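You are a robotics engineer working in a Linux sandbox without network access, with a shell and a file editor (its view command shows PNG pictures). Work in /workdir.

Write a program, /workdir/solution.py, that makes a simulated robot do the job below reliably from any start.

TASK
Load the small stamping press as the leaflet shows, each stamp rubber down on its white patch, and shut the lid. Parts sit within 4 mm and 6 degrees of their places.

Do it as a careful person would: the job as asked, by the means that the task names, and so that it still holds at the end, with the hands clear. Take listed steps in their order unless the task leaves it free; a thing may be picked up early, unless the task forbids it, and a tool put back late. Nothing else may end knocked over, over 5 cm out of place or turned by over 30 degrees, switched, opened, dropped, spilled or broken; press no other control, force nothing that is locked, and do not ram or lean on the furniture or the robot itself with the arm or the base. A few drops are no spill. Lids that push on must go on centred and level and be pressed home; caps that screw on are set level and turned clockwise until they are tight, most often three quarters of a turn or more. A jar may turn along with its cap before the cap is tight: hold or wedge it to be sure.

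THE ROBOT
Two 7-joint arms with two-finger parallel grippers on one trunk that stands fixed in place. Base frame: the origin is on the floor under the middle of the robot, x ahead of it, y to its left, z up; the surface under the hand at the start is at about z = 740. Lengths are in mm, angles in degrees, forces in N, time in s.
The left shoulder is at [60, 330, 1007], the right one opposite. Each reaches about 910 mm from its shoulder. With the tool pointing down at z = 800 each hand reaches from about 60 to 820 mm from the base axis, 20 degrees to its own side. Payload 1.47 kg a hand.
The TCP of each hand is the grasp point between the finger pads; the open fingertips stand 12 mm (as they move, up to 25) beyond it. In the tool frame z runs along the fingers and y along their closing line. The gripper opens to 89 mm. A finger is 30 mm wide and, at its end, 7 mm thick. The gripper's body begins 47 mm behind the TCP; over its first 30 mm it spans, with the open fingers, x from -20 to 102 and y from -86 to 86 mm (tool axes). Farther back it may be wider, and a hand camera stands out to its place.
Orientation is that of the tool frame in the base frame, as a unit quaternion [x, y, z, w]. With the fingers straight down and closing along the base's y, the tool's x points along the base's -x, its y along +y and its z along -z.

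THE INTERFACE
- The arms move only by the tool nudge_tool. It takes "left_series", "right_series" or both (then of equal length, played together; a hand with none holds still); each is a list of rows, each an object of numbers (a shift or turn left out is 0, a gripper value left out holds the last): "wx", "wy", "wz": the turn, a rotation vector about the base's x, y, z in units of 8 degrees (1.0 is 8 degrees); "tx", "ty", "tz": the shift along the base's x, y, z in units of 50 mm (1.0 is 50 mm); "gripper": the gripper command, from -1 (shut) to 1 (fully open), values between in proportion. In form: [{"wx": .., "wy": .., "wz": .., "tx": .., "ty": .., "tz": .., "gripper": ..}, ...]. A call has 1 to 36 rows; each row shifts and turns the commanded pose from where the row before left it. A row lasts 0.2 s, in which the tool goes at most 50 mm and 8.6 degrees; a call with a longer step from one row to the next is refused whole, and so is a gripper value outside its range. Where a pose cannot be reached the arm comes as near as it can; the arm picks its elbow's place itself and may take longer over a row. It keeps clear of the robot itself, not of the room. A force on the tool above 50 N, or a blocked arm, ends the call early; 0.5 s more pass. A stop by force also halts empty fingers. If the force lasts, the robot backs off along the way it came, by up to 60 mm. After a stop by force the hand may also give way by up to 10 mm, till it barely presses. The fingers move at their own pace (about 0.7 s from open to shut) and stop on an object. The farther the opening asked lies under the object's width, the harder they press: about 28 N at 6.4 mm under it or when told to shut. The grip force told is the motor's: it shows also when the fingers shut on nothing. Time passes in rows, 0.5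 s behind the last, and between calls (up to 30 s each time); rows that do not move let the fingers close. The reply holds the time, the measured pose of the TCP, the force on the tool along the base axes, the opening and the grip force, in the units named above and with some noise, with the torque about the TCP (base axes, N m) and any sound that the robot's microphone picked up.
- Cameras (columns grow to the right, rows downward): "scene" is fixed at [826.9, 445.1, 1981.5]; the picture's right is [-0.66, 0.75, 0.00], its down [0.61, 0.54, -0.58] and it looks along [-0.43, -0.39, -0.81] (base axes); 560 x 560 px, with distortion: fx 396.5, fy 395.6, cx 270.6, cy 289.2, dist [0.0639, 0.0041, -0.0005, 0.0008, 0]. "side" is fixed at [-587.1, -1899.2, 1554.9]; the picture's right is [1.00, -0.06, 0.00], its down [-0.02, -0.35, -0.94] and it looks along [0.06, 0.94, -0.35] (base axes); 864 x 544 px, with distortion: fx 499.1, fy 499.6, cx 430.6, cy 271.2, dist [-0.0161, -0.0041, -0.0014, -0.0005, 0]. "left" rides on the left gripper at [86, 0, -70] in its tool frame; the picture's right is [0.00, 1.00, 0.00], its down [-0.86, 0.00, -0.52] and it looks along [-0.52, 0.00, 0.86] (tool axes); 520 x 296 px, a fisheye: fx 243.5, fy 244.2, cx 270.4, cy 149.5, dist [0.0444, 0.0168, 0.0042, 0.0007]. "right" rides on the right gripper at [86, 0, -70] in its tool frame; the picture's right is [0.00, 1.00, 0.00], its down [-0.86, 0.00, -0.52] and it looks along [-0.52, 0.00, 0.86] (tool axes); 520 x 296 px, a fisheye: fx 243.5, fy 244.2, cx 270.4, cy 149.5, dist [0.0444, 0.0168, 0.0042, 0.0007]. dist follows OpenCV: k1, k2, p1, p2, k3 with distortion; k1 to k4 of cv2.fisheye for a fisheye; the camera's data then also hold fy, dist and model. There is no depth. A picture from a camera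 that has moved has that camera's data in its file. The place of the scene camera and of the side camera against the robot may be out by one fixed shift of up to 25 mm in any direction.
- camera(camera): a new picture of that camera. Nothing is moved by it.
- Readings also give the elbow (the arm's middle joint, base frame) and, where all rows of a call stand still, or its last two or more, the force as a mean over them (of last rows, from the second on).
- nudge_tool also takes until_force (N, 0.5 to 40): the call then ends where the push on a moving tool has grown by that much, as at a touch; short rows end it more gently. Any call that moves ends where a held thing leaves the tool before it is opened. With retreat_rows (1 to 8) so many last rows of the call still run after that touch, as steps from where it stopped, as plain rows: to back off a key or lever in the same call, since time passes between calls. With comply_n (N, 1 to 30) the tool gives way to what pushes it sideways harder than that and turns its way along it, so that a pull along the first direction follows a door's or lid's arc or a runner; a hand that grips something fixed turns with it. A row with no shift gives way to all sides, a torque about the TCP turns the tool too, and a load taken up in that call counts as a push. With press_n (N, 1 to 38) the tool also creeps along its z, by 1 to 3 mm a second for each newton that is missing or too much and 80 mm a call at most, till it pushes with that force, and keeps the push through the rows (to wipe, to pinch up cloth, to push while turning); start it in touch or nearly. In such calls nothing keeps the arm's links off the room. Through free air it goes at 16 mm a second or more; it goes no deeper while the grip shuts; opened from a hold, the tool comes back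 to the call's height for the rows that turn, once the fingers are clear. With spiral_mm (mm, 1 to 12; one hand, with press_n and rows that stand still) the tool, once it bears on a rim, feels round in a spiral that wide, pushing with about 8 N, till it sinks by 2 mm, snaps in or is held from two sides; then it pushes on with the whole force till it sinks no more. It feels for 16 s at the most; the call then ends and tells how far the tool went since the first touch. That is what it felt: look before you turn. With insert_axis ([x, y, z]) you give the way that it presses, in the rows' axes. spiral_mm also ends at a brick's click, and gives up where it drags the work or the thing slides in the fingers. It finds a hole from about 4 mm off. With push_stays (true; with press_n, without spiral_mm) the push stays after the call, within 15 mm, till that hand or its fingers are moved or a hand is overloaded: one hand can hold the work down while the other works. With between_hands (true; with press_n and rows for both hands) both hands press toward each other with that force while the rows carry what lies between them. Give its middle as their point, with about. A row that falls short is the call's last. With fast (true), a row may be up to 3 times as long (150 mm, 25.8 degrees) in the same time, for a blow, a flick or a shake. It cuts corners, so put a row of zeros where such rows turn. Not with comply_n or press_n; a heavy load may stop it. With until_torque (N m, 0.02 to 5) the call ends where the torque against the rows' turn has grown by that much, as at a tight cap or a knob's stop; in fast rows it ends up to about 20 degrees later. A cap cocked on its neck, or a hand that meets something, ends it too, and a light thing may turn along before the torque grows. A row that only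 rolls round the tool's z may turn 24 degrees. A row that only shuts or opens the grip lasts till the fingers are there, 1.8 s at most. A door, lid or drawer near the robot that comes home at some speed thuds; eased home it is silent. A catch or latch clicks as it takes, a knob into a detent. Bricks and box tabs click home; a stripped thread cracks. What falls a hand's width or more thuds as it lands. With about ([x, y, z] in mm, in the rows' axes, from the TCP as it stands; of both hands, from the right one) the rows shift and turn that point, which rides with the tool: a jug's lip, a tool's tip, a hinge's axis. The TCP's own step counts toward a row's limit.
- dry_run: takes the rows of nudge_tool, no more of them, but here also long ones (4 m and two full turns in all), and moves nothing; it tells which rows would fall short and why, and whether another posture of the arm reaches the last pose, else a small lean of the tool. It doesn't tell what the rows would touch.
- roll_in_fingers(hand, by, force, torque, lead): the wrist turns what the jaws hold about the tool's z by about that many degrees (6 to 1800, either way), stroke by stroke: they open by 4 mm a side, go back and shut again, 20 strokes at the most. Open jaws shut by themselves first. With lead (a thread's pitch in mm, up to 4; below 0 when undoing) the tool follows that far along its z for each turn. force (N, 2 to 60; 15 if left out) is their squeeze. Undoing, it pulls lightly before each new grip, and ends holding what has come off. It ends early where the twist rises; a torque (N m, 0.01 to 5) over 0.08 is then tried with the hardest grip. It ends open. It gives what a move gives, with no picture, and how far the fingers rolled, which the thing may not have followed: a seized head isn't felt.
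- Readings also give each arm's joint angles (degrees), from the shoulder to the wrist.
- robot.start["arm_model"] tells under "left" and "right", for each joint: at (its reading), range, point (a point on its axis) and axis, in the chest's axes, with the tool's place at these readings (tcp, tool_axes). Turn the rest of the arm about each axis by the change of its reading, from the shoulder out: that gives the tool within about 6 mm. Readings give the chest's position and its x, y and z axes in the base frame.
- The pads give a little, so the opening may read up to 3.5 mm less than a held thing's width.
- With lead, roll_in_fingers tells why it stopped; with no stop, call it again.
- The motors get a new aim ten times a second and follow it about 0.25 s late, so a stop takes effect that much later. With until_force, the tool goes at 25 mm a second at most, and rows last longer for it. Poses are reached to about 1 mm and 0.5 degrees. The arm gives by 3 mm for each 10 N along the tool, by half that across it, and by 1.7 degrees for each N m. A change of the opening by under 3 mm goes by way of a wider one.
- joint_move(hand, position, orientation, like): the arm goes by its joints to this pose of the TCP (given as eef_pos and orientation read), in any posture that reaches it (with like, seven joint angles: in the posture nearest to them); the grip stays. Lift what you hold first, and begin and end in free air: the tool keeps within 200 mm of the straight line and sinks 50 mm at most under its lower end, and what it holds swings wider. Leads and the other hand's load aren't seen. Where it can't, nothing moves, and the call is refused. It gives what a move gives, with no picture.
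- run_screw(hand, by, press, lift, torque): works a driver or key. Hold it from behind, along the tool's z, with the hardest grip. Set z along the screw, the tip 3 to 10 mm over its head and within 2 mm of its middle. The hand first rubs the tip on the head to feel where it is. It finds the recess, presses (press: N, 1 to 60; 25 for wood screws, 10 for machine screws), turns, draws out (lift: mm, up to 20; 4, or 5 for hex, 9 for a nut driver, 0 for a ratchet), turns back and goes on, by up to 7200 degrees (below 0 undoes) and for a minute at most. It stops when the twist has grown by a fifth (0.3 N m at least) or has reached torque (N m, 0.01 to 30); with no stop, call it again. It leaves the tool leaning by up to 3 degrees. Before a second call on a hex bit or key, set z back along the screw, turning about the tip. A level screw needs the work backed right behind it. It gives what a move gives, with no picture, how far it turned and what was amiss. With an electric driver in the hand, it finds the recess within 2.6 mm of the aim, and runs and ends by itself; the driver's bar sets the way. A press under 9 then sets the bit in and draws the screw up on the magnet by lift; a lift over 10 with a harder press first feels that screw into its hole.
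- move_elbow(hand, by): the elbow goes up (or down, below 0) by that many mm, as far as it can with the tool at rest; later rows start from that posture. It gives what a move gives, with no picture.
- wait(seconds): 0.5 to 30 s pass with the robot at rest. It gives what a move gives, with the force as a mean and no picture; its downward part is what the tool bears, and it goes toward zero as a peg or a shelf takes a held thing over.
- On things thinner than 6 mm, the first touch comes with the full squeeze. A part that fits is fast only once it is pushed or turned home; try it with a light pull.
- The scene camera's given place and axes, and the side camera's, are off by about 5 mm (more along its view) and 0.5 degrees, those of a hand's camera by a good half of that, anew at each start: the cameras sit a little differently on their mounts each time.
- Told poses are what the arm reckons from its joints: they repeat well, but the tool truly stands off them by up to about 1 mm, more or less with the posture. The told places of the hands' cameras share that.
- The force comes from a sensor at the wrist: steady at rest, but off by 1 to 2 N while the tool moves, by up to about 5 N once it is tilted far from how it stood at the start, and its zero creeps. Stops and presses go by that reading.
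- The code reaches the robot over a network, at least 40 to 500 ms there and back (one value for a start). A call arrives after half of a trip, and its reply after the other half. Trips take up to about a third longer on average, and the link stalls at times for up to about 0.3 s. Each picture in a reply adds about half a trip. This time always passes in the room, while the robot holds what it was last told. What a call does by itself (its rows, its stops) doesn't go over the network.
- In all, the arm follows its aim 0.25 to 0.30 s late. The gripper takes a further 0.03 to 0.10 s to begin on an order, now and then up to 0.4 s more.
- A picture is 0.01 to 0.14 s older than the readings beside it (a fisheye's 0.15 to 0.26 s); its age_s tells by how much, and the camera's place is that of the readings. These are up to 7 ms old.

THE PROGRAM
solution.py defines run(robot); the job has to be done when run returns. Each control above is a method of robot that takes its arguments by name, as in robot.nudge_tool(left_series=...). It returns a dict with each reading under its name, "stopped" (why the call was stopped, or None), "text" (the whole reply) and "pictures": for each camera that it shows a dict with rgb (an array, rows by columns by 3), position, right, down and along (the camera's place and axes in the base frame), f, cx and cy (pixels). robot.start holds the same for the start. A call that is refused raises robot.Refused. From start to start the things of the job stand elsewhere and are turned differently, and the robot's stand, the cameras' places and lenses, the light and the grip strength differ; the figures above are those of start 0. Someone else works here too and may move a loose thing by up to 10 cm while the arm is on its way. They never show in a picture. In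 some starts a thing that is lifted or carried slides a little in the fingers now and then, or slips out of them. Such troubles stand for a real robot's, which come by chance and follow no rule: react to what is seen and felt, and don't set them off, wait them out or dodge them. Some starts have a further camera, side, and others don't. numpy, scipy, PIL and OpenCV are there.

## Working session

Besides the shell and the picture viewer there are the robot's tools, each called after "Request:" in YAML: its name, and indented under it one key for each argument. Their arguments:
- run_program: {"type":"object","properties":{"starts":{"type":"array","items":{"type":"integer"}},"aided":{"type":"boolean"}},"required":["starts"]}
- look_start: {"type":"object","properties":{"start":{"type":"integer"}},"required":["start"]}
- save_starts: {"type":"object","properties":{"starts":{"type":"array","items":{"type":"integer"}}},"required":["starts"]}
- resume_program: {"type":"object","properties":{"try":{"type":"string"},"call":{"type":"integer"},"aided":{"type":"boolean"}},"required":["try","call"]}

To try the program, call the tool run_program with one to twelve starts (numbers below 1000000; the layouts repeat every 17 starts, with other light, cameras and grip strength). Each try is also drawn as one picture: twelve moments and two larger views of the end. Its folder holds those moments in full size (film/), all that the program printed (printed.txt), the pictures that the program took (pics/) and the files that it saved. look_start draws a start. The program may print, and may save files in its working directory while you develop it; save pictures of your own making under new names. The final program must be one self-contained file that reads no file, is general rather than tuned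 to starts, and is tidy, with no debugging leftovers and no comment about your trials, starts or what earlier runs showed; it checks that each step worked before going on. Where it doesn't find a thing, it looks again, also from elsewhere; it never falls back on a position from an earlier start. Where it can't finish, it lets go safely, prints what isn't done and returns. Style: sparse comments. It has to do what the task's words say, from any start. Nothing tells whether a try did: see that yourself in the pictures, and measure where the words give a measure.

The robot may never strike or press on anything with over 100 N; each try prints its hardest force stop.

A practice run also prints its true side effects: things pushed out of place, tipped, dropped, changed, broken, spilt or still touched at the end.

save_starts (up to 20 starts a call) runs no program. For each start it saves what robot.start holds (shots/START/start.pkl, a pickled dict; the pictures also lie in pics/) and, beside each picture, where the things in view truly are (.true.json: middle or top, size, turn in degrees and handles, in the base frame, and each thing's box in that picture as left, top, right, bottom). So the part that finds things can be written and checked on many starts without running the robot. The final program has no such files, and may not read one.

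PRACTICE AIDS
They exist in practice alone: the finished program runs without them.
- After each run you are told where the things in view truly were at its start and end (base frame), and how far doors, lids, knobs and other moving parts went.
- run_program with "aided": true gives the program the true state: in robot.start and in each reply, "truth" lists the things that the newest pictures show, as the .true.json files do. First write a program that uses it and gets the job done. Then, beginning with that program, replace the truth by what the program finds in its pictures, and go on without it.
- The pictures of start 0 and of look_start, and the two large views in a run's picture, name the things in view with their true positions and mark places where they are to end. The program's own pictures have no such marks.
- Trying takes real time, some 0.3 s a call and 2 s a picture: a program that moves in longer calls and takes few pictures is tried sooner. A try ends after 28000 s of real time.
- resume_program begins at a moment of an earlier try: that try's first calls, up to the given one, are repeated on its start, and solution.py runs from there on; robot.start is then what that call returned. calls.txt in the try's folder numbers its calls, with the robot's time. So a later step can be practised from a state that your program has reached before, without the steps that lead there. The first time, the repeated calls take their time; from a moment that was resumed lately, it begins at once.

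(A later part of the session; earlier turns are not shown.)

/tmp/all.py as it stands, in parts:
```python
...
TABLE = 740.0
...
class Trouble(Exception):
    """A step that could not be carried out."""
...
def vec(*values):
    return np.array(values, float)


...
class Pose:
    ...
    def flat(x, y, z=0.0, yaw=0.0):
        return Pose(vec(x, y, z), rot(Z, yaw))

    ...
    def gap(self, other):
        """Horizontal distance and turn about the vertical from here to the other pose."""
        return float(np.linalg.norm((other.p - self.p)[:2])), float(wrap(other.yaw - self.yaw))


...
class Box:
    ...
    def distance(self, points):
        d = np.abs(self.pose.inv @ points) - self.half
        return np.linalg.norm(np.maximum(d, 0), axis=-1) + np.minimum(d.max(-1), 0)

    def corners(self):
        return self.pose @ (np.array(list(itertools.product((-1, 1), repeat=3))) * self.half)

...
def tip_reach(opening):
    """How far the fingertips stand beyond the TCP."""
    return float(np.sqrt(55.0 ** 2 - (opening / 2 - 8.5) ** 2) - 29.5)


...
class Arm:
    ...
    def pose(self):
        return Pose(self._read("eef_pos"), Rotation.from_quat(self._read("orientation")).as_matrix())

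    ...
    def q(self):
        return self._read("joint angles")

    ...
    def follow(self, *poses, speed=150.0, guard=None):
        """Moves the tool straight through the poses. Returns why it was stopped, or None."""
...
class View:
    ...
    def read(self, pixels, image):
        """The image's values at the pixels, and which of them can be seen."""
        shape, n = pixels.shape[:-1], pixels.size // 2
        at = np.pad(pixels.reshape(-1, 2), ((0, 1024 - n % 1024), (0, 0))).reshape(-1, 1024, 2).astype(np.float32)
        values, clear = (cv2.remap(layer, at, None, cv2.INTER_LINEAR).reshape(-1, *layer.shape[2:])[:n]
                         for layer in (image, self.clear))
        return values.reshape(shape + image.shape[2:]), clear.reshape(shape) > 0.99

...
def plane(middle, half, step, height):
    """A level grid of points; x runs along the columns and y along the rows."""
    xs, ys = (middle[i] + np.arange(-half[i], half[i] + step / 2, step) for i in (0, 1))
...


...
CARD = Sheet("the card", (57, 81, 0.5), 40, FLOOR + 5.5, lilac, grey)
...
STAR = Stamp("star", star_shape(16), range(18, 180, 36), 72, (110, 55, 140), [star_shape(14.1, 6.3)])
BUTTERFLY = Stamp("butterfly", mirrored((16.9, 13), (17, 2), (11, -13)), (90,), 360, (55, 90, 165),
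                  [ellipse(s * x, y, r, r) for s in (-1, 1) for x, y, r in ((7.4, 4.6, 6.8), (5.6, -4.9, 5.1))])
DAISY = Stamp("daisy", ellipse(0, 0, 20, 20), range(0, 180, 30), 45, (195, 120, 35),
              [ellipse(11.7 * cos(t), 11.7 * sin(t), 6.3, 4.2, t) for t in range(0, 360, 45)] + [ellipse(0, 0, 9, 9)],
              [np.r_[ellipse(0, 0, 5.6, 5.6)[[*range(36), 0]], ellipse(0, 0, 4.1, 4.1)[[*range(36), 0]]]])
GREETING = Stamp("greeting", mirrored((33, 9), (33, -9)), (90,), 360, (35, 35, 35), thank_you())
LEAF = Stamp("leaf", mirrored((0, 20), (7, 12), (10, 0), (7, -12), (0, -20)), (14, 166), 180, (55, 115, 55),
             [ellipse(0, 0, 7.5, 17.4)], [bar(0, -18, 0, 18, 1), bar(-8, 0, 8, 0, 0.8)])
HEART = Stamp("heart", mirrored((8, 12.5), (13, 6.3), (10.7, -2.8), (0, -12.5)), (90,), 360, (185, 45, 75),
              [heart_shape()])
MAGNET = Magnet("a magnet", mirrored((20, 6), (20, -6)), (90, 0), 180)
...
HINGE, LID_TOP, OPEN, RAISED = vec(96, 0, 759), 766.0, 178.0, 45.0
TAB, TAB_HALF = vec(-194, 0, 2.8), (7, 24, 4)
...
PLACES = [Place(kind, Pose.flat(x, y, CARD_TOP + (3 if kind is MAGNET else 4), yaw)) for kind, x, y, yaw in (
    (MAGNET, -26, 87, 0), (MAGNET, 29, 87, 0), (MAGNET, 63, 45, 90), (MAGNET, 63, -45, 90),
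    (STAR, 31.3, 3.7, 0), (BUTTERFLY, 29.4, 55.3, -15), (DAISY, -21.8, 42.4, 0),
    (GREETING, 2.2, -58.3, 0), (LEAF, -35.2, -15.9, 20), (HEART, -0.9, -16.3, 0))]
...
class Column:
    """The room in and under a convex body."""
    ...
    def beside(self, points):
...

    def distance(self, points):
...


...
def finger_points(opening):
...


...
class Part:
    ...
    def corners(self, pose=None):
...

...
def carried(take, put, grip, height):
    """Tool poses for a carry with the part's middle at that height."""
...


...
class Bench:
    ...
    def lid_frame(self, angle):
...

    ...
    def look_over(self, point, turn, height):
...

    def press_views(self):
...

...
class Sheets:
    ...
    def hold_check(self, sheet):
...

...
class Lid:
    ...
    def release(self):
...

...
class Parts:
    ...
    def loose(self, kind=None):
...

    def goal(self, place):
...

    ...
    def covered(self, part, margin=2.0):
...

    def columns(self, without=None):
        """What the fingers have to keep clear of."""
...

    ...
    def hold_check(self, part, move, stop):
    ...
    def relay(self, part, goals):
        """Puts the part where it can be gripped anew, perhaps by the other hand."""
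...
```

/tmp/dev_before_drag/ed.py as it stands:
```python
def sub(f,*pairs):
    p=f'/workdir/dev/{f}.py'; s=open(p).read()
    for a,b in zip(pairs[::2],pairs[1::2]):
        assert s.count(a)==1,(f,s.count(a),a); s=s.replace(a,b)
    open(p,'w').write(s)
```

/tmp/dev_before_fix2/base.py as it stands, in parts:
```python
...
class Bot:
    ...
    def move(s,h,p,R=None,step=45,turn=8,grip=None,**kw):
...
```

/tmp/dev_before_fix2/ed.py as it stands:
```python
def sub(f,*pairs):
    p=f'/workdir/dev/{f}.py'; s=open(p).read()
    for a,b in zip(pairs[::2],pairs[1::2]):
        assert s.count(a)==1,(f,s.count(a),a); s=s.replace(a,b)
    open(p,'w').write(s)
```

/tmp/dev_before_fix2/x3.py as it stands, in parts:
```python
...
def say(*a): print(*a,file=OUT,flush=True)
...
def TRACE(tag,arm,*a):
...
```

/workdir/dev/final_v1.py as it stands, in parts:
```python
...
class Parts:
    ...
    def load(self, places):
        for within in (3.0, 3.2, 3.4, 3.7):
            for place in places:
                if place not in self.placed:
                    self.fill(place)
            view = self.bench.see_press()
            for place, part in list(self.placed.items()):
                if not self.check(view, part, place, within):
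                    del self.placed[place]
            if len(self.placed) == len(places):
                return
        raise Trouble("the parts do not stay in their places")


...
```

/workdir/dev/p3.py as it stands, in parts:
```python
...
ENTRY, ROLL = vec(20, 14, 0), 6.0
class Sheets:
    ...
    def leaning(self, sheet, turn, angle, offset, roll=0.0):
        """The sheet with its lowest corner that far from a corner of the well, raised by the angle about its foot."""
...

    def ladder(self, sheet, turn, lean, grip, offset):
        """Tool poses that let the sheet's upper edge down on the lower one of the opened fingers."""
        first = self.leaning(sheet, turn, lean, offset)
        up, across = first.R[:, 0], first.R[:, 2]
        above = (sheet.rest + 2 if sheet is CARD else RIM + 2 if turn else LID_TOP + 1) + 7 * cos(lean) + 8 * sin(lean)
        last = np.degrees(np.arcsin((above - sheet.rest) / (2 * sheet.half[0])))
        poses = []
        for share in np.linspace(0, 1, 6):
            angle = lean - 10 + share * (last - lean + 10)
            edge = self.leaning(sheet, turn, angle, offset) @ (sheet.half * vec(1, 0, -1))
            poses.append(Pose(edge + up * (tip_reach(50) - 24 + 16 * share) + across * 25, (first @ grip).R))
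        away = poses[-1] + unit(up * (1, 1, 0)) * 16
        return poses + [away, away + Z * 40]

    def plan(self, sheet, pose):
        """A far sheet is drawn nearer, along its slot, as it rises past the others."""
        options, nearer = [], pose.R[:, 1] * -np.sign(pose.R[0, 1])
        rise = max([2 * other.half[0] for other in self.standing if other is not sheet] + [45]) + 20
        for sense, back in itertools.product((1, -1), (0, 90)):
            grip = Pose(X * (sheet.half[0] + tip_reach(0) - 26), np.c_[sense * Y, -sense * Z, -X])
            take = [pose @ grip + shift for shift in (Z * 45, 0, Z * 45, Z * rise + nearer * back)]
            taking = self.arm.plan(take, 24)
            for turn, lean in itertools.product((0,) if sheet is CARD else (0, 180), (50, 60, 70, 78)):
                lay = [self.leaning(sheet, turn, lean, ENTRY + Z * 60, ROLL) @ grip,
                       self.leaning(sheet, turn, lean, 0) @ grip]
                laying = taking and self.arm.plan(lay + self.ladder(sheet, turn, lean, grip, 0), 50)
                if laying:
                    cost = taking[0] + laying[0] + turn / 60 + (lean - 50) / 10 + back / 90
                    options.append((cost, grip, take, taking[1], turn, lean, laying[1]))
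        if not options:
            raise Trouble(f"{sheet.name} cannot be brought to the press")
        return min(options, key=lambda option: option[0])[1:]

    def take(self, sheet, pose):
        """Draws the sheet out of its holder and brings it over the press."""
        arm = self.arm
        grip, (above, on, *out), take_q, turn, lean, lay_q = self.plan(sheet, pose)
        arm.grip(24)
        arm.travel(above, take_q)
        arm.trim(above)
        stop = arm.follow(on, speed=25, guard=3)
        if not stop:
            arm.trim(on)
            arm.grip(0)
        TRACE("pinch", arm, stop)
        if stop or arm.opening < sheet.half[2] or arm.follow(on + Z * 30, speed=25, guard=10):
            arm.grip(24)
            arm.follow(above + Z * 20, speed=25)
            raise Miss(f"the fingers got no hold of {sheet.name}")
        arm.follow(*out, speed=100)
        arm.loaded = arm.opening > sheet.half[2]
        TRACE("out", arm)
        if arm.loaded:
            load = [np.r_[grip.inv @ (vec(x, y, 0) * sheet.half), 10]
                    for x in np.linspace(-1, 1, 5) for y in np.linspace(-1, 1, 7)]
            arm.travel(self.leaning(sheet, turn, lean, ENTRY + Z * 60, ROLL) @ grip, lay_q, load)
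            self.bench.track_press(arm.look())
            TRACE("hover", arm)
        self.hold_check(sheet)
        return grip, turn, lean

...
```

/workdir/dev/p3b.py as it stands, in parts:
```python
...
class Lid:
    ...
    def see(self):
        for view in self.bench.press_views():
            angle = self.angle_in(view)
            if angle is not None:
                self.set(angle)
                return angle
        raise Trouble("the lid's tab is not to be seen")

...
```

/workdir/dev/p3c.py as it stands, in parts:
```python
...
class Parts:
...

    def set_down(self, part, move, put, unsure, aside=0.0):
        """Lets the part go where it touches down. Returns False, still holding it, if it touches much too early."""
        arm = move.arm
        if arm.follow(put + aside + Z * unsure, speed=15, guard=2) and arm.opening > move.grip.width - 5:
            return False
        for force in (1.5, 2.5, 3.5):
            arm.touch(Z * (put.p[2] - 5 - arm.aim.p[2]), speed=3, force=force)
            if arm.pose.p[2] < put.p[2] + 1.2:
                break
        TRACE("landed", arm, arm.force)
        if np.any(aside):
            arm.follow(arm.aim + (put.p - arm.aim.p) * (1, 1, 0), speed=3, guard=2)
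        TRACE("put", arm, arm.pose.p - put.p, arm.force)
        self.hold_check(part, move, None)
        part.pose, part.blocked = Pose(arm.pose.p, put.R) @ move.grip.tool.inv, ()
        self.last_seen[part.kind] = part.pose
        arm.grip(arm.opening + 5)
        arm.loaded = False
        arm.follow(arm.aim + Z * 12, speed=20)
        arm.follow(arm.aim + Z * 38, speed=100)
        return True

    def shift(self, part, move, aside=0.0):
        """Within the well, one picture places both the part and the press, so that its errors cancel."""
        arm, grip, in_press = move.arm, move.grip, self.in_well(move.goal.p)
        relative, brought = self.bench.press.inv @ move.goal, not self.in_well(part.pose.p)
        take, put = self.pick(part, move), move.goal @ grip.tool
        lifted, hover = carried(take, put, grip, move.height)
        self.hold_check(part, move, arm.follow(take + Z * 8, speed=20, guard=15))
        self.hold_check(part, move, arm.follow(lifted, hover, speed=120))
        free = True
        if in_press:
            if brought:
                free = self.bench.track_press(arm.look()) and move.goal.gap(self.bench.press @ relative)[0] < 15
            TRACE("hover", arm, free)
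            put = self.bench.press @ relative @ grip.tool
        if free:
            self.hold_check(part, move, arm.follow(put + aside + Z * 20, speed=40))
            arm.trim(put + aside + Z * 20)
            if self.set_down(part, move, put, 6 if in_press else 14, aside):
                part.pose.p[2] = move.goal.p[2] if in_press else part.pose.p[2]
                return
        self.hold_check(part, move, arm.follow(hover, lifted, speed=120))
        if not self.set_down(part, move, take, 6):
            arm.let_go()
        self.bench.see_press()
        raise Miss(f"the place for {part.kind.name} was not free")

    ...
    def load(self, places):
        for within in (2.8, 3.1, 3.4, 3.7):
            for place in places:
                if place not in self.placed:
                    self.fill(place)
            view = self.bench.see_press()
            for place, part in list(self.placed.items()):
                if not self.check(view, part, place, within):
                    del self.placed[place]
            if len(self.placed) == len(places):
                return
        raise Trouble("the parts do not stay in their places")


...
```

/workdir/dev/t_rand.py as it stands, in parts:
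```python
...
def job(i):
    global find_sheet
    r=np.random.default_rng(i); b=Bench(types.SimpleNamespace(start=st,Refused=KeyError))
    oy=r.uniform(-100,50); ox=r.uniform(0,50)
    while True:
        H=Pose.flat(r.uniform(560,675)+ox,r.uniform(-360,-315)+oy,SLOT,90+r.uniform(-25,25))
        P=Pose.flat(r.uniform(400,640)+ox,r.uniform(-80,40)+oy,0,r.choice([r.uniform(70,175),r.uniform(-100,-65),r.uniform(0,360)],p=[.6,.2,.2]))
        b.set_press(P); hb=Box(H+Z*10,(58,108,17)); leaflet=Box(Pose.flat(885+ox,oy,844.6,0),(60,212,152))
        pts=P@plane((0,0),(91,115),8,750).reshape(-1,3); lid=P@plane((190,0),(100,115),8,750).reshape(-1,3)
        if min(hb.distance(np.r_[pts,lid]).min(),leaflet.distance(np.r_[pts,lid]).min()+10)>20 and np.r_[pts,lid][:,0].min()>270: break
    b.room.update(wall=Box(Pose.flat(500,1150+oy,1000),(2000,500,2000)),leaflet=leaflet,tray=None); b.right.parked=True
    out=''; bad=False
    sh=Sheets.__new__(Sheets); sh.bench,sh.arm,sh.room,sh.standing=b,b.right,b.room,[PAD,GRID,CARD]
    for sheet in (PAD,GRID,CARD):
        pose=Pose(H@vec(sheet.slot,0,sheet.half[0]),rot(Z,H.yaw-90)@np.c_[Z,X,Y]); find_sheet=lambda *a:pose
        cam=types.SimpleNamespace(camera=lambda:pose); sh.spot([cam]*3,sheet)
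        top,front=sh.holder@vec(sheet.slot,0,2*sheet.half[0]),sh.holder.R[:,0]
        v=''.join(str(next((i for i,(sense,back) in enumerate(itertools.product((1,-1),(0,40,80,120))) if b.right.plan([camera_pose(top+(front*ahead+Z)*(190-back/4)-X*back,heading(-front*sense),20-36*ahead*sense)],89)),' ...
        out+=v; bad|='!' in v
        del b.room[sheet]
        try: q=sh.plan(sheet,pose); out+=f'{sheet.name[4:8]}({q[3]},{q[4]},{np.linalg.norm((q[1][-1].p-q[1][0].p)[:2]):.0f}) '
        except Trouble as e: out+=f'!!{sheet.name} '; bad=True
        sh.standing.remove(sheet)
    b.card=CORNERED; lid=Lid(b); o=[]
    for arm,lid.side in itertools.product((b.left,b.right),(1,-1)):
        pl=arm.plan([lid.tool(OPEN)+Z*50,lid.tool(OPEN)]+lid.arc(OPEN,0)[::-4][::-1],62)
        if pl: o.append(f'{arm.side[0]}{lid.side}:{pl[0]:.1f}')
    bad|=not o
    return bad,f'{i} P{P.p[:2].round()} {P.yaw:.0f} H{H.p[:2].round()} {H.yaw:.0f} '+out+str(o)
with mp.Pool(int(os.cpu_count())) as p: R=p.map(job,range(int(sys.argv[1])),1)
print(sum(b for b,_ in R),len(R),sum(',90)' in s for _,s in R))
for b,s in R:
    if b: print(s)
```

```bash
cd /workdir && cat > /tmp/e.py <<'E'
exec(open('/workdir/dev/ed.py').read())
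s=open('/workdir/dev/p3.py').read()
a=s.index("    def plan(self, sheet, pose):"); b=s.index("    def take(self, sheet, pose):")
s=s[:a]+'''    def plan(self, sheet, pose):
        """Where the reach is short, the sheet is held off its middle or drawn nearer along its slot as it rises."""
        options, nearer = [], pose.R[:, 1] * -np.sign(pose.R[0, 1])
        rise = max([2 * other.half[0] for other in self.standing if other is not sheet] + [45]) + 20
        for aside, back in itertools.product((0, 25, -25, 50, -50), (0, 90)):
            for sense in (1, -1):
                grip = Pose(vec(sheet.half[0] + tip_reach(0) - 26, aside, 0), np.c_[sense * Y, -sense * Z, -X])
                take = [pose @ grip + shift for shift in (Z * 45, 0, Z * 45, Z * rise + nearer * back)]
                taking = self.arm.plan(take, 24)
                for turn, lean in itertools.product((0,) if sheet is CARD else (0, 180), (50, 60, 70, 78, 86)):
                    lay = [self.leaning(sheet, turn, lean, ENTRY + Z * 60, ROLL) @ grip,
                           self.leaning(sheet, turn, lean, 0) @ grip]
                    laying = taking and self.arm.plan(lay + self.ladder(sheet, turn, lean, grip, 0), 50)
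                    if laying:
                        cost = taking[0] + laying[0] + turn / 60 + (lean - 50) / 10 + 2 * (lean > 80)
                        options.append((cost, grip, take, taking[1], turn, lean, laying[1]))
            if options:
                return min(options, key=lambda option: option[0])[1:]
        raise Trouble(f"{sheet.name} cannot be brought to the press")

'''+s[b:]
open('/workdir/dev/p3.py','w').write(s)
sub('p3','''@ (sheet.half * vec(1, 0, -1))''','''@ (sheet.half[0], grip.p[1], -sheet.half[2])''')
E
python3 /tmp/e.py; python3 - <<'E'
s=open('/workdir/dev/t_rand.py').read()
s=s.replace("({q[3]},{q[4]},{np.linalg.norm((q[1][-1].p-q[1][0].p)[:2]):.0f}) '","({q[3]},{q[4]},{np.linalg.norm((q[1][-1].p-q[1][0].p)[:2]):.0f},a{q[0].p[1]:.0f}) '")
s=s.replace("    bad|=not o\n","""    bad|=not o
    B=Pose.flat(610+ox,300+oy); PP=Parts(b,lid); PP.board=B.p; PP.__dict__['bare']=plane((520,150),(200,300),10,TABLE).reshape(-1,3)
    for k,x,y in ((DAISY,85,62),(BUTTERFLY,85,-2),(STAR,85,-66),(LEAF,18,70),(HEART,18,22),(GREETING,18,-52)): PP.known.append(Part(k,B@Pose.flat(x,y,752,-90)))
    while len(PP.known)<10:
        m=Part(MAGNET,B@Pose.flat(r.uniform(-230,190),r.uniform(-270,170),744,r.uniform(0,360)))
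        if min(c.beside(m.corners()).min() for c in PP.columns())>12 and b.room['press'].distance(m.corners()).min()>12 and leaflet.distance(m.corners()).min()>15 and not PP.covered(m,20): PP.known.append(m)
    PP.shift=lambda part,move:setattr(part,'pose',move.goal)
    for place in PLACES:
        part=PP.loose(place.kind)[0]; goals=[PP.goal(place)@Pose.flat(0,0,0,t) for t in ((0,180) if place.kind is MAGNET else (0,))]
        tag=place.kind.name.split()[1][:4]
        if PP.covered(part): out+=tag+':COV '
        else:
            m=PP.plan(part,goals)
            if not m:
                ok=PP.relay(part,goals); out+=tag+f':relay{ok:d}{part.pose.p[:2].round()} '; bad|=not ok
        part.pose=goals[0]; PP.placed[place]=part
""")
s=s.replace("sum(',90)' in s for _,s in R))","*[(k,sum(k in s for _,s in R)) for k in (',90,',',86,','a25','a-25','a50','a-50','relay','COV')])")
open('/workdir/dev/t_rand.py','w').write(s)
E
export OMP_NUM_THREADS=1 OPENBLAS_NUM_THREADS=1; time timeout 570 python3 dev/t_rand.py 160
```

```text
2 160 (',90,', 7) (',86,', 10) ('a25', 4) ('a-25', 0) ('a50', 4) ('a-50', 0) ('relay', 31) ('COV', 57)
30 P[ 630. -105.] 82 H[ 592. -398.] 104 001foam(0,78,0,a0) 000grid(0,78,0,a0) 000card(0,78,0,a0) magn:relay0[814.  42.] star:COV gree:COV leaf:relay1[460.  70.] hear:relay1[460.  60.] ['l-1:0.0', 'r1:0.0']
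128 P[454.  34.] -76 H[ 605. -356.] 97 000foam(0,50,0,a0) 000grid(0,50,0,a0) 000card(0,50,0,a0) magn:relay0[816.  66.] ['l1:0.0', 'r-1:0.0']
real	4m31.401s
user	8m38.467s
sys	0m0.387s
```

```bash
cd /workdir && cat > /tmp/e.py <<'E'
exec(open('/workdir/dev/ed.py').read())
sub('p3c',
'(2.8, 3.1, 3.4, 3.7)','(3.0, 3.2, 3.4, 3.7)',
'''    def set_down(self, part, move, put, unsure, aside=0.0):
''',
'''    def release(self, part, arm):
        """Lets go from a little higher where the fingers' swing then passes over a neighbour."""
        swung = arm.pose @ finger_points(round(arm.opening) + 15)
        others = [Column(other.corners()) for other in self.placed.values()]
        rise = next((up for up in range(5) if all(other.distance(swung + Z * up) > 0.5 for other in others)), 0)
        TRACE("release", arm, part.kind.name, rise)
        if rise:
            arm.follow(arm.aim + Z * rise, speed=20)
        arm.grip(arm.opening + 5)
        arm.loaded = False
        arm.follow(arm.aim + Z * 12, speed=20)
        arm.follow(arm.aim + Z * 38, speed=100)

    def set_down(self, part, move, put, unsure, aside=0.0):
''',
'''        arm.grip(arm.opening + 5)
        arm.loaded = False
        arm.follow(arm.aim + Z * 12, speed=20)
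        arm.follow(arm.aim + Z * 38, speed=100)
        return True
''',
'''        self.release(part, arm)
        return True
''',
'''        """Within the well, one picture places both the part and the press, so that its errors cancel."""
''',
'''        """Within the well, one picture places both the part and the press, so that its errors cancel.
        A magnet that is nearly there is slid, since it may lift the grid sheet with it."""
''',
'''        lifted, hover = carried(take, put, grip, move.height)
        self.hold_check(part, move, arm.follow(take + Z * 8''',
'''        if part.kind is MAGNET and not brought and np.abs(part.pose.gap(move.goal)).max() < 10:
            level = self.bench.press @ relative @ grip.tool
            if self.set_down(part, move, level + Z * (take.p[2] - level.p[2]), 0.5, aside):
                part.pose.p[2] = move.goal.p[2]
                return
        lifted, hover = carried(take, put, grip, move.height)
        self.hold_check(part, move, arm.follow(take + Z * 8''')
sub('p3b',
'''        for view in self.bench.press_views():
            angle''',
'''        nearer = (self.bench.look_over(self.bench.lid_frame(OPEN) @ TAB, turn, 240) for turn in (180, 0, 90))
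        for view in itertools.chain(self.bench.press_views(), filter(None, nearer)):
            angle''')
E
python3 /tmp/e.py
cat > dev/x_force.py <<'E'

_prod=itertools.product
def _plan(self,sheet,pose,_p=Sheets.plan):
    def product(*a,**k):
        if a[0]==(0,25,-25,50,-50) and sheet is CARD: return _prod((50,25,0),(90,))
        if a[0]==(0,25,-25,50,-50): return _prod((0,25),(90,))
        if len(a)==2 and a[1]==(50,60,70,78,86): return _prod(a[0],(86,))
        return _prod(*a,**k)
    global itertools
    real=itertools; import types; itertools=types.SimpleNamespace(product=product,chain=real.chain)
    try: r=_p(self,sheet,pose)
    finally: itertools=real
    say('plan',sheet.name,r[0].p,r[3],r[4]); return r
Sheets.plan=_plan
E
sh mk.sh dev/x3.py dev/x_force.py; python3 dev/lint.py
```

```text
once: ['__matmul__', '__add__', 'WATCH']
undefined: {'trouble'}
doubt 858 unused {'views', 'pose'}
template 908 unused {'step'}
attr never read: set()
1732 127 TRACE("known", bench.left, [(p.kind.name[2:7], round(p.score, 2), *p.pose.p[:2].round().tolist()) for p in self.known])
1794 158 TRACE("around", view.arm, point[:2], [(p.kind.name[2:7], round(p.score, 2), *p.pose.p[:2].round().tolist()) for p in self.loose() if p.score < 1])
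1825 148 TRACE("inspect", views and views[0].arm, part.kind.name, found and (found[0].p, round(found[0].yaw), found[0].R[2], round(found[1], 2)))
2197 329 LOG.append(dict(tag=traceback.extract_stack(limit=3)[1].name,t=self.state['t'],side=self.side,pic=self.state['pictures'][self.side],tool=(v.tool.p,v.tool.R),opening=v.opening,truth=self.state.get('truth'),extra=(self.mount.copy(),self.gain.copy()),press=b.press and (b.press.p,b.press.R),card=b.card and (b.card.p,b.card.R)))
2221 132 if tag in ('pinch','out','hover','side','floor','ladder','card','slide','held','put','lost','sits','swing') and st.get('truth'):
2228 214 if tag in('held','hover','out','pinch','put') and arm and 'press' not in t['name']: out+=f" |{t['name'][:6]} hand{arm.pose.inv@vec(*t['centre'])} y{wrap(t['yaw']-arm.pose.yaw,180):.0f} t{t['tilt']}"
2243 332 for n,goal,sym,tl in [('foam',Pose.flat(0,0,746),180,None),('grid',Pose.flat(0,0,749),180,0),('lilac',CORNERED+Z*750,360,0)]+[('teal' if pl.kind is MAGNET else pl.kind.name.split()[1],CORNERED@pl.pose@Pose.flat(0,1.53*(pl.kind is STAR),0,180),180 if pl.kind is MAGNET else 360,0 if pl.kind is MAGNET else 180) for pl in PLACES]:
2246 124 t=min(c,key=lambda t:np.linalg.norm(g.p-t['centre'])); d=np.linalg.norm(g.p-t['centre']); a=wrap(t['yaw']-g.yaw,sym)
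2247 141 out.append(f"{n[:2]}{d:.1f}"+(f"/y{a:.0f}" if abs(a)>2 else '')+(f"/t{t['tilt']}" if tl is not None and abs(t['tilt']-tl)>1 else ''))
```

Request:
run_program:
  starts: [242,246,240,244]
  aided: true

```text
start 242: the program ran to its end; ended at 990 s after 609 calls; force stops 0; side effects: none; picture: runs/069_start242/film.png
truly, at the start (base frame, mm): small stamping press middle [579.0, -95.0, 749.0], turned 160.0 degrees; daisy rubber stamp middle [745.0, 262.0, 752.0], turned 90.0 degrees; butterfly rubber stamp middle [745.0, 198.0, 752.0], turned 90.0 degrees; star rubber stamp middle [746.0, 134.0, 752.0], turned 90.0 degrees; leaf rubber stamp middle [678.0, 270.0, 752.0], turned 90.0 degrees; heart rubber stamp middle [677.0, 222.0, 752.0], turned 90.0 degrees; greeting rubber stamp middle [678.0, 148.0, 752.0], turned 90.0 degrees; teal magnet middle [490.0, 216.0, 744.0], turned -36.0 degrees; teal magnet middle [818.0, 175.0, 744.0], turned -98.0 degrees; teal magnet middle [596.0, 347.0, 744.0], turned -79.0 degrees; teal magnet middle [520.0, 339.0, 744.0], turned -15.0 degrees; lilac card panel middle [698.0, -392.0, 803.0], turned -96.0 degrees; magnetic grid sheet middle [693.0, -432.0, 820.0], turned -96.0 degrees; thick foam pad middle [689.0, -472.0, 820.0], turned 84.0 degrees; small press lid middle [400.0, -31.0, 760.0], turned to 178.0 degrees (shut 0.0, open 178.0); stamp board middle [660.0, 200.0, 744.0], turned -90.0 degrees
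truly, at the end (base frame, mm): small stamping press middle [579.0, -96.0, 749.0], turned 160.0 degrees; daisy rubber stamp middle [611.0, -133.0, 754.0], turned -19.0 degrees; butterfly rubber stamp middle [560.0, -129.0, 754.0], turned -35.0 degrees; star rubber stamp middle [575.0, -80.0, 754.0], turned -19.0 degrees; leaf rubber stamp middle [644.0, -83.0, 754.0], turned 0.0 degrees; heart rubber stamp middle [613.0, -71.0, 754.0], turned -20.0 degrees; greeting rubber stamp middle [623.0, -31.0, 754.0], turned -19.0 degrees; teal magnet middle [600.0, -177.0, 753.0], turned -19.0 degrees; teal magnet middle [531.0, -108.0, 753.0], turned -109.0 degrees; teal magnet middle [560.0, -23.0, 753.0], turned -109.0 degrees; teal magnet middle [549.0, -160.0, 753.0], turned -19.0 degrees; lilac card panel middle [605.0, -86.0, 750.0], turned 160.0 degrees; magnetic grid sheet middle [582.0, -98.0, 749.0], turned 161.0 degrees; thick foam pad middle [582.0, -97.0, 746.0], turned 161.0 degrees; small press lid middle [583.0, -97.0, 761.0], turned to -0.2 degrees (shut 0.0, open 178.0); press leaflet middle [911.0, -90.0, 873.0], turned -88.0 degrees
truly, parts that move: small press lid turns from 0 (shut) to 178 (open) degrees: 178 at the start, -0.2 to 178 on the way, -0.2 at the end
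The press is loaded and shut.
fo0.3 gr0.9 li0.2 te1.2 te1.4 te0.3 te0.6 st1.3 bu0.9 da1.0 gr1.0 le0.6 he1.6 lid[-0.2]

start 246: the program ran to its end; ended at 1074 s after 659 calls; force stops 0; side effects: none; picture: runs/069_start246/film.png
truly, at the start (base frame, mm): small stamping press middle [524.0, -30.0, 749.0], turned 114.0 degrees; daisy rubber stamp middle [695.0, 362.0, 752.0], turned 90.0 degrees; butterfly rubber stamp middle [695.0, 298.0, 752.0], turned 90.0 degrees; star rubber stamp middle [696.0, 234.0, 752.0], turned 90.0 degrees; leaf rubber stamp middle [628.0, 370.0, 752.0], turned 90.0 degrees; heart rubber stamp middle [627.0, 322.0, 752.0], turned 90.0 degrees; greeting rubber stamp middle [628.0, 248.0, 752.0], turned 90.0 degrees; teal magnet middle [761.0, 440.0, 744.0], turned 138.0 degrees; teal magnet middle [723.0, 46.0, 744.0], turned -56.0 degrees; teal magnet middle [721.0, 110.0, 744.0], turned 83.0 degrees; teal magnet middle [678.0, 143.0, 744.0], turned 109.0 degrees; lilac card panel middle [578.0, -309.0, 803.0], turned -95.0 degrees; magnetic grid sheet middle [574.0, -349.0, 820.0], turned -95.0 degrees; thick foam pad middle [570.0, -389.0, 820.0], turned 85.0 degrees; small press lid middle [446.0, 143.0, 760.0], turned to 178.0 degrees (shut 0.0, open 178.0); stamp board middle [610.0, 300.0, 744.0], turned -90.0 degrees
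truly, at the end (base frame, mm): small stamping press middle [524.0, -30.0, 749.0], turned 114.0 degrees; daisy rubber stamp middle [519.0, -80.0, 754.0], turned -65.0 degrees; butterfly rubber stamp middle [487.0, -38.0, 754.0], turned -81.0 degrees; star rubber stamp middle [532.0, -16.0, 754.0], turned -66.0 degrees; leaf rubber stamp middle [578.0, -68.0, 754.0], turned -45.0 degrees; heart rubber stamp middle [565.0, -38.0, 754.0], turned -65.0 degrees; greeting rubber stamp middle [603.0, -17.0, 754.0], turned -66.0 degrees; teal magnet middle [483.0, -3.0, 753.0], turned -156.0 degrees; teal magnet middle [564.0, 34.0, 753.0], turned 24.0 degrees; teal magnet middle [458.0, -52.0, 753.0], turned 114.0 degrees; teal magnet middle [480.0, -101.0, 753.0], turned 114.0 degrees; lilac card panel middle [549.0, -43.0, 750.0], turned 114.0 degrees; magnetic grid sheet middle [525.0, -33.0, 749.0], turned 114.0 degrees; thick foam pad middle [526.0, -34.0, 746.0], turned 114.0 degrees; small press lid middle [526.0, -35.0, 761.0], turned to -0.2 degrees (shut 0.0, open 178.0); press leaflet middle [855.0, 15.0, 873.0], turned -90.0 degrees
truly, parts that move: small press lid turns from 0 (shut) to 178 (open) degrees: 178 at the start, -0.2 to 178 on the way, -0.2 at the end
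The press is loaded and shut.
fo1.0 gr0.5 li1.1 te1.6 te0.4 te1.1 te0.3 st0.6 bu0.6 da1.1 gr2.2 le0.9 he2.1 lid[-0.2] 284slid

start 240: the program ran to its end; ended at 1356 s after 766 calls; force stops 0; side effects: none; picture: runs/069_start240/film.png
truly, at the start (base frame, mm): small stamping press middle [616.0, -41.0, 749.0], turned 89.0 degrees; daisy rubber stamp middle [695.0, 362.0, 752.0], turned 90.0 degrees; butterfly rubber stamp middle [695.0, 298.0, 752.0], turned 90.0 degrees; star rubber stamp middle [696.0, 234.0, 752.0], turned 90.0 degrees; leaf rubber stamp middle [628.0, 370.0, 752.0], turned 90.0 degrees; heart rubber stamp middle [627.0, 322.0, 752.0], turned 90.0 degrees; greeting rubber stamp middle [628.0, 248.0, 752.0], turned 90.0 degrees; teal magnet middle [712.0, 426.0, 744.0], turned -147.0 degrees; teal magnet middle [764.0, 394.0, 744.0], turned 95.0 degrees; teal magnet middle [779.0, 452.0, 744.0], turned -35.0 degrees; teal magnet middle [459.0, 56.0, 744.0], turned 54.0 degrees; lilac card panel middle [601.0, -278.0, 803.0], turned -108.0 degrees; magnetic grid sheet middle [589.0, -317.0, 820.0], turned -108.0 degrees; thick foam pad middle [577.0, -355.0, 820.0], turned 72.0 degrees; stamp board middle [610.0, 300.0, 744.0], turned -90.0 degrees; small press lid middle [619.0, 148.0, 760.0], turned to 178.0 degrees (shut 0.0, open 178.0)
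truly, at the end (base frame, mm): small stamping press middle [614.0, -41.0, 749.0], turned 90.0 degrees; daisy rubber stamp middle [589.0, -85.0, 754.0], turned -90.0 degrees; butterfly rubber stamp middle [577.0, -33.0, 754.0], turned -105.0 degrees; star rubber stamp middle [627.0, -32.0, 754.0], turned -90.0 degrees; leaf rubber stamp middle [648.0, -98.0, 754.0], turned -69.0 degrees; heart rubber stamp middle [649.0, -63.0, 754.0], turned -90.0 degrees; greeting rubber stamp middle [690.0, -61.0, 754.0], turned -90.0 degrees; teal magnet middle [544.0, -89.0, 753.0], turned -89.0 degrees; teal magnet middle [545.0, -33.0, 754.0], turned 90.0 degrees; teal magnet middle [586.0, 1.0, 753.0], turned 0.0 degrees; teal magnet middle [675.0, 1.0, 753.0], turned 1.0 degrees; lilac card panel middle [632.0, -63.0, 750.0], turned 90.0 degrees; magnetic grid sheet middle [613.0, -45.0, 749.0], turned 90.0 degrees; thick foam pad middle [613.0, -45.0, 746.0], turned 90.0 degrees; small press lid middle [614.0, -46.0, 761.0], turned to -0.2 degrees (shut 0.0, open 178.0); press leaflet middle [850.0, 46.0, 873.0], turned -90.0 degrees
truly, parts that move: small press lid turns from 0 (shut) to 178 (open) degrees: 178 at the start, -0.2 to 178 on the way, -0.2 at the end
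The press is loaded and shut.
fo1.1 gr1.1 li0.5 te1.2 te0.9/t5 te1.1 te2.1 st0.9 bu0.4 da1.0 gr0.9 le0.4 he0.8 lid[-0.2] 443miss

start 244: the program ran to its end; ended at 977 s after 569 calls; force stops 0; side effects: none; picture: runs/069_start244/film.png
truly, at the start (base frame, mm): small stamping press middle [550.0, -2.0, 749.0], turned 92.0 degrees; daisy rubber stamp middle [745.0, 412.0, 752.0], turned 90.0 degrees; butterfly rubber stamp middle [745.0, 348.0, 752.0], turned 90.0 degrees; star rubber stamp middle [747.0, 284.0, 752.0], turned 90.0 degrees; leaf rubber stamp middle [678.0, 420.0, 752.0], turned 90.0 degrees; heart rubber stamp middle [678.0, 372.0, 752.0], turned 90.0 degrees; greeting rubber stamp middle [678.0, 298.0, 752.0], turned 90.0 degrees; teal magnet middle [619.0, 321.0, 752.0], turned -139.0 degrees; teal magnet middle [682.0, 517.0, 744.0], turned -50.0 degrees; teal magnet middle [581.0, 487.0, 744.0], turned 111.0 degrees; teal magnet middle [699.0, 99.0, 744.0], turned 105.0 degrees; lilac card panel middle [611.0, -245.0, 803.0], turned -67.0 degrees; magnetic grid sheet middle [626.0, -282.0, 820.0], turned -67.0 degrees; thick foam pad middle [642.0, -319.0, 820.0], turned 113.0 degrees; small press lid middle [544.0, 188.0, 760.0], turned to 178.0 degrees (shut 0.0, open 178.0); stamp board middle [660.0, 350.0, 744.0], turned -90.0 degrees
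truly, at the end (base frame, mm): small stamping press middle [550.0, -2.0, 749.0], turned 92.0 degrees; daisy rubber stamp middle [528.0, -46.0, 754.0], turned -88.0 degrees; butterfly rubber stamp middle [512.0, 4.0, 754.0], turned -103.0 degrees; star rubber stamp middle [562.0, 8.0, 754.0], turned -87.0 degrees; leaf rubber stamp middle [585.0, -58.0, 754.0], turned -68.0 degrees; heart rubber stamp middle [586.0, -24.0, 754.0], turned -87.0 degrees; greeting rubber stamp middle [627.0, -20.0, 754.0], turned -88.0 degrees; teal magnet middle [521.0, 39.0, 753.0], turned -177.0 degrees; teal magnet middle [611.0, 42.0, 753.0], turned 3.0 degrees; teal magnet middle [482.0, -51.0, 753.0], turned 92.0 degrees; teal magnet middle [480.0, 4.0, 753.0], turned 93.0 degrees; lilac card panel middle [569.0, -23.0, 750.0], turned 92.0 degrees; magnetic grid sheet middle [549.0, -6.0, 749.0], turned 92.0 degrees; thick foam pad middle [550.0, -5.0, 746.0], turned 92.0 degrees; small press lid middle [550.0, -7.0, 761.0], turned to -0.2 degrees (shut 0.0, open 178.0); sheet holder middle [626.0, -282.0, 756.0], turned -67.0 degrees
truly, parts that move: small press lid turns from 0 (shut) to 178 (open) degrees: 178 at the start, -0.2 to 178 on the way, -0.2 at the end
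The press is loaded and shut.
fo0.5 gr1.2 li0.3 te1.7 te1.6 te0.8 te0.4 st0.6 bu0.6 da0.7 gr1.9 le1.4 he1.3 lid[-0.2]
```

```bash
cd /workdir; grep -h "^plan\| release " runs/069_start24[26]/trace.txt | cut -c1-90 | head -40; echo; grep -h "^plan" runs/069_start24[04]/trace.txt; cut -c1-250 runs/069_start240/trace.txt | awk '$1>380' | grep -v " track \| refit \| down \| hover \| held " | head -90
```

```text
plan the foam pad [72.8  0.   0. ] 0 86
plan the grid sheet [72.8  0.   0. ] 0 86
plan the card [55.8 50.   0. ] 0 86
440 release a magnet 0  r o12.1
487 release a magnet 0  l o12.1
534 release a magnet 0  l o40.0
576 release a magnet 0  l o12.1
629 release the star stamp 0  l o28.8
673 release the butterfly stamp 0  l o25.9
720 release the daisy stamp 0  l o40.0
770 release the greeting stamp 0  l o18.0
819 release the leaf stamp 0  l o19.3
871 release the heart stamp 0  l o24.8
917 release a magnet 4  r o40.0
plan the foam pad [72.8  0.   0. ] 0 86
plan the grid sheet [72.8  0.   0. ] 0 86
plan the card [55.8 50.   0. ] 0 86
512 release a magnet 0  l o11.9
547 release a magnet 0  l o11.9
592 release a magnet 0  l o11.9
638 release a magnet 0  l o11.9
696 release a magnet 0  l o11.9
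750 release the star stamp 0  l o29.3
800 release the butterfly stamp 3  l o26.1
853 release the daisy stamp 0  l o40.0
906 release the greeting stamp 0  l o18.0
953 release the leaf stamp 0  l o19.1
1004 release the heart stamp 0  l o24.9

plan the foam pad [72.8  0.   0. ] 0 86
plan the grid sheet [72.8  0.   0. ] 0 86
plan the card [55.8 50.   0. ] 0 86
plan the foam pad [72.8  0.   0. ] 0 86
plan the grid sheet [72.8  0.   0. ] 0 86
plan the card [55.8 50.   0. ] 0 86
plan the foam pad [72.8  0.   0. ] 0 86
plan the grid sheet [72.8  0.   0. ] 0 86
plan the card [55.8 50.   0. ] 0 86
390 slide [-1.4 -7.5 -0. ] [-2.9  0.9  4.9]  r o50.4 |lilac  [-17.2 -17.4 750. ] y0 t0
395 card [-17.5 -17.8  -0. ] 0.05  r o88.8
395 known [('magne', 0.94, 707.0, 427.0), ('magne', 0.92, 762.0, 395.0), ('magne', 0.92, 776.0, 453.0), ('magne', 0.9, 462.0, 59.0), ('e sta', 0.8, 697.0, 232.0), ('e but', 0.91, 697.0, 297.0), ('e dai', 0.88, 697.0, 364.0), ('e lea', 0.88, 629.0, 37
426 inspect a magnet [711.7 426.3 743.6] -147 [0. 0. 1.] 0.96  l o88.8
443 miss the fingers got no hold of a magnet 
450 inspect a magnet [711.8 426.5 743.2] -147 [0. 0. 1.] 0.95  l o20.8
487 landed [ 0.2  0.  -0.1]  l o12.0
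487 put [ 0.1 -0.4  0.2] [ 0.2  0.  -0.1]  l o12.0 |teal m hand[-13.2   0.3  25.5] y0 t1
487 release a magnet 0  l o12.0
497 inspect a magnet [439.7 169.5 744.6] -146 [ 0. -0.  1.] 0.77  l o16.8
531 landed [-0.2 -0.1  0.6]  l o12.0
533 put [-0.3 -0.2 -0.4] [-1.3 -0.6  0. ]  l o12.0 |teal m hand[-0.3 -0.3 24.3] y0 t0 |magnet hand[44.  69.6 27.7] y-1 t0
533 release a magnet 0  l o12.0
538 sits a magnet 1.1 0.64 0.00 -0.75 
546 inspect a magnet [763.8 393.9 743.6] -84 [-0. -0.  1.] 0.96  l o17.2
579 landed [-0.3  0.  -0.5]  l o12.0
581 put [-0.2  0.3  0.9] [-0.1 -0.1 -0.2]  l o12.0 |small  [  3.5   0.  749. ] y0 t0 |teal m hand[-56.1  -2.5  25.6] y0 t0 |teal m hand[ 0.9  0.4 23.6] y0 t0 |magnet hand[-12.   67.4  29.4] y-1 t0 |thick  hand[-12.   67.4  32.4] y-1 t0
581 release a magnet 0  l o12.0
586 sits a magnet 3.1 1.1 0.00 3.1  |teal m [ 13.4  65.2 755. ] y1 t6 |lilac  [-16.2 -18.3 750. ] y0 t0
592 inspect a magnet [548.1 -31.3 754.1] -89 [0. 0. 1.] 0.96  l o17.2
592 sits a magnet 3.6 1.2 0.82 3.7 
599 inspect a magnet [548.4 -31.3 753.8] -89 [-0.  0.  1.] 0.97  l o17.2
620 landed [-0.3 -0.1  0.4]  l o12.4
622 put [-0.2  0.5 -0.9] [-0.2  0.2  0.2]  l o12.4 |teal m hand[-1.2  0.8 23.6] y0 t6
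622 release a magnet 0  l o12.4
627 sits a magnet 1.2 0.20 0.00 -0.22  |magnet [  0.5   0.9 749. ] y0 t0
635 inspect a magnet [779.4 451.1 741.9] -35 [-0.  0.  1.] 0.93  l o17.2
671 landed [-0.1  0.3 -0.2]  l o12.0
673 put [ 0.  -0.1 -0.7] [ 0.   1.2 -0.2]  l o12.0 |teal m hand[-6.4 -0.2 26.4] y0 t0 |thick  hand[16.3 45.6 39.7] y89 t0
673 release a magnet 0  l o12.0
678 sits a magnet 1.3 0.36 0.00 -0.79  |teal m [ 46.   27.7 753. ] y-89 t0
685 inspect a magnet [459.1  56.1 744.2] -126 [ 0. -0.  1.] 0.83  l o16.8
719 landed [-0.1  0.1  0.6]  l o12.0
721 put [-0.9  0.8 -0.1] [-0.2  0.  -0.3]  l o12.0 |teal m hand[ 0.8  0.6 24.6] y-1 t0
721 release a magnet 0  l o12.0
726 sits a magnet 2.8 0.32 0.00 -0.67 
736 inspect a magnet [676.1  -0.2 752.5] -180 [0. 0. 1.] 0.95  l o17.2
736 sits a magnet 1.3 0.75 -0.80 -0.16 
741 sits a magnet 1.0 0.65 0.00 0.46 
741 sits a magnet 0.97 0.20 0.00 0.79 
741 sits a magnet 0.57 0.38 0.00 0.01 
741 sits a magnet 1.7 0.52 -0.80 -0.12 
744 card [-17.2 -17.8   0. ] 0.39  r o88.8
752 inspect the star stamp [694.3 233.8 752.2] -90 [0. 0. 1.] 1.0  l o88.8
757 tab 0.00 1.0 0.00  l o88.8
757 tab 178.0 0.74 0.51  l o88.8
772 tab 1 45 [-0.5  0.5  0.3]  r o62.0
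788 swing 45.0 None [ 0.1 -2.2  0.8]  r o48.0 |small  [  3.5   0.  749. ] y0 t0 |teal m [  9.3  69.1 754. ] y1 t5 |teal m [ 45.   28.7 753. ] y-89 t0 |teal m [ 46.6 -60.3 753. ] y-89 t0 |lilac  [-17.2 -17.4 750. ] y1 t0
792 around [694.3 233.8] [('e lea', 0.88, 629.0, 371.0), ('e gre', 0.82, 624.0, 248.0), ('e hea', 0.94, 624.0, 323.0)]  l o88.8
803 around [616.7 195.9] [('e lea', 0.88, 629.0, 371.0), ('e hea', 0.94, 624.0, 323.0), ('e gre', 0.84, 625.0, 250.0)]  l o88.8
819 inspect the star stamp [694.2 233.8 752.3] -90 [0. 0. 1.] 1.0  l o88.8
852 landed [-0.1  0.   1.1]  l o28.8
852 put [ 0.7  0.2 -1.6] [-0.1  0.   1.1]  l o28.8 |star r hand[ 1.4  2.1 21.6] y37 t179 |thick  hand[-188.4  329.8   18.8] y35 t0
852 release the star stamp 0  l o28.8
862 inspect the greeting stamp None  l o33.6
872 inspect the greeting stamp [627.7 248.4 752.4] -90 [-0.  -0.1  1. ] 0.97  l o33.6
906 landed [-0.8  0.1  0.5]  l o18.0
906 put [-0.3  0.2 -0.3] [-0.8  0.1  0.5]  l o18.0 |greeti hand[-0.2  0.3 23.2] y-0 t180
906 release the greeting stamp 0  l o18.0
935 swing 178.0 None [-0.2 -0.1  0.6]  r o48.0
943 tab 0.00 1.0 0.00  r o88.8
943 tab 178.0 0.89 0.88  r o88.8
954 inspect the star stamp [455.3 301.1 744.6] -89 [-0. -0.  1.] 1.0  l o23.2
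992 landed [-0.7  0.1  0.3]  l o28.8
992 put [-0.4 -0.  -1.8] [-0.7  0.1  0.3]  l o28.8
992 release the star stamp 0  l o28.8
998 sits the star stamp 0.98 0.61 0.00 0 
1007 inspect the butterfly stamp [695.  297.6 752.4] -90 [0. 0. 1.] 0.96  l o33.6
1043 landed [-0.4  0.2  0.4]  l o26.0
1043 put [-0.1  0.3 -0.4] [-0.4  0.2  0.4]  l o26.0
1043 release the butterfly stamp 0  l o26.0
1048 sits the butterfly stamp 1.1 0.93 0.00 0 
1055 inspect the daisy stamp None  l o30.8
1062 inspect the daisy stamp [694.3 361.7 752.8] -90 [ 0. -0.  1.] 0.97  l o30.8
1099 landed [-0.7 -0.1  0.2]  l o40.0
1099 put [ 0.1  0.2 -0.4] [-0.7 -0.1  0.2]  l o40.0
1099 release the daisy stamp 0  l o40.0
1104 sits the daisy stamp 0.70 0.59 0.00 0 
1112 inspect the greeting stamp None  l o44.4
1121 inspect the greeting stamp [439.8 169.9 744.9] -90 [-0.  -0.1  1. ] 0.97  l o44.4
1159 landed [0.  0.3 0.9]  r o18.0
1159 put [ 0.6 -0.7 -0.3] [0.  0.3 0.9]  r o18.0 |star r hand[ 29.9 -64.5  23.3] y0 t180 |greeti hand[ 0.3 -0.3 23.5] y0 t179
1159 release the greeting stamp 0  r o18.0
1164 sits the greeting stamp 1.1 0.39 0.00 0 
1176 inspect the leaf stamp None  l o44.4
1182 inspect the leaf stamp [627.  370.  753.5] -90 [ 0. -0.  1.] 0.89  l o44.4
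1218 landed [-0.4  0.2  0.2]  l o19.2
```

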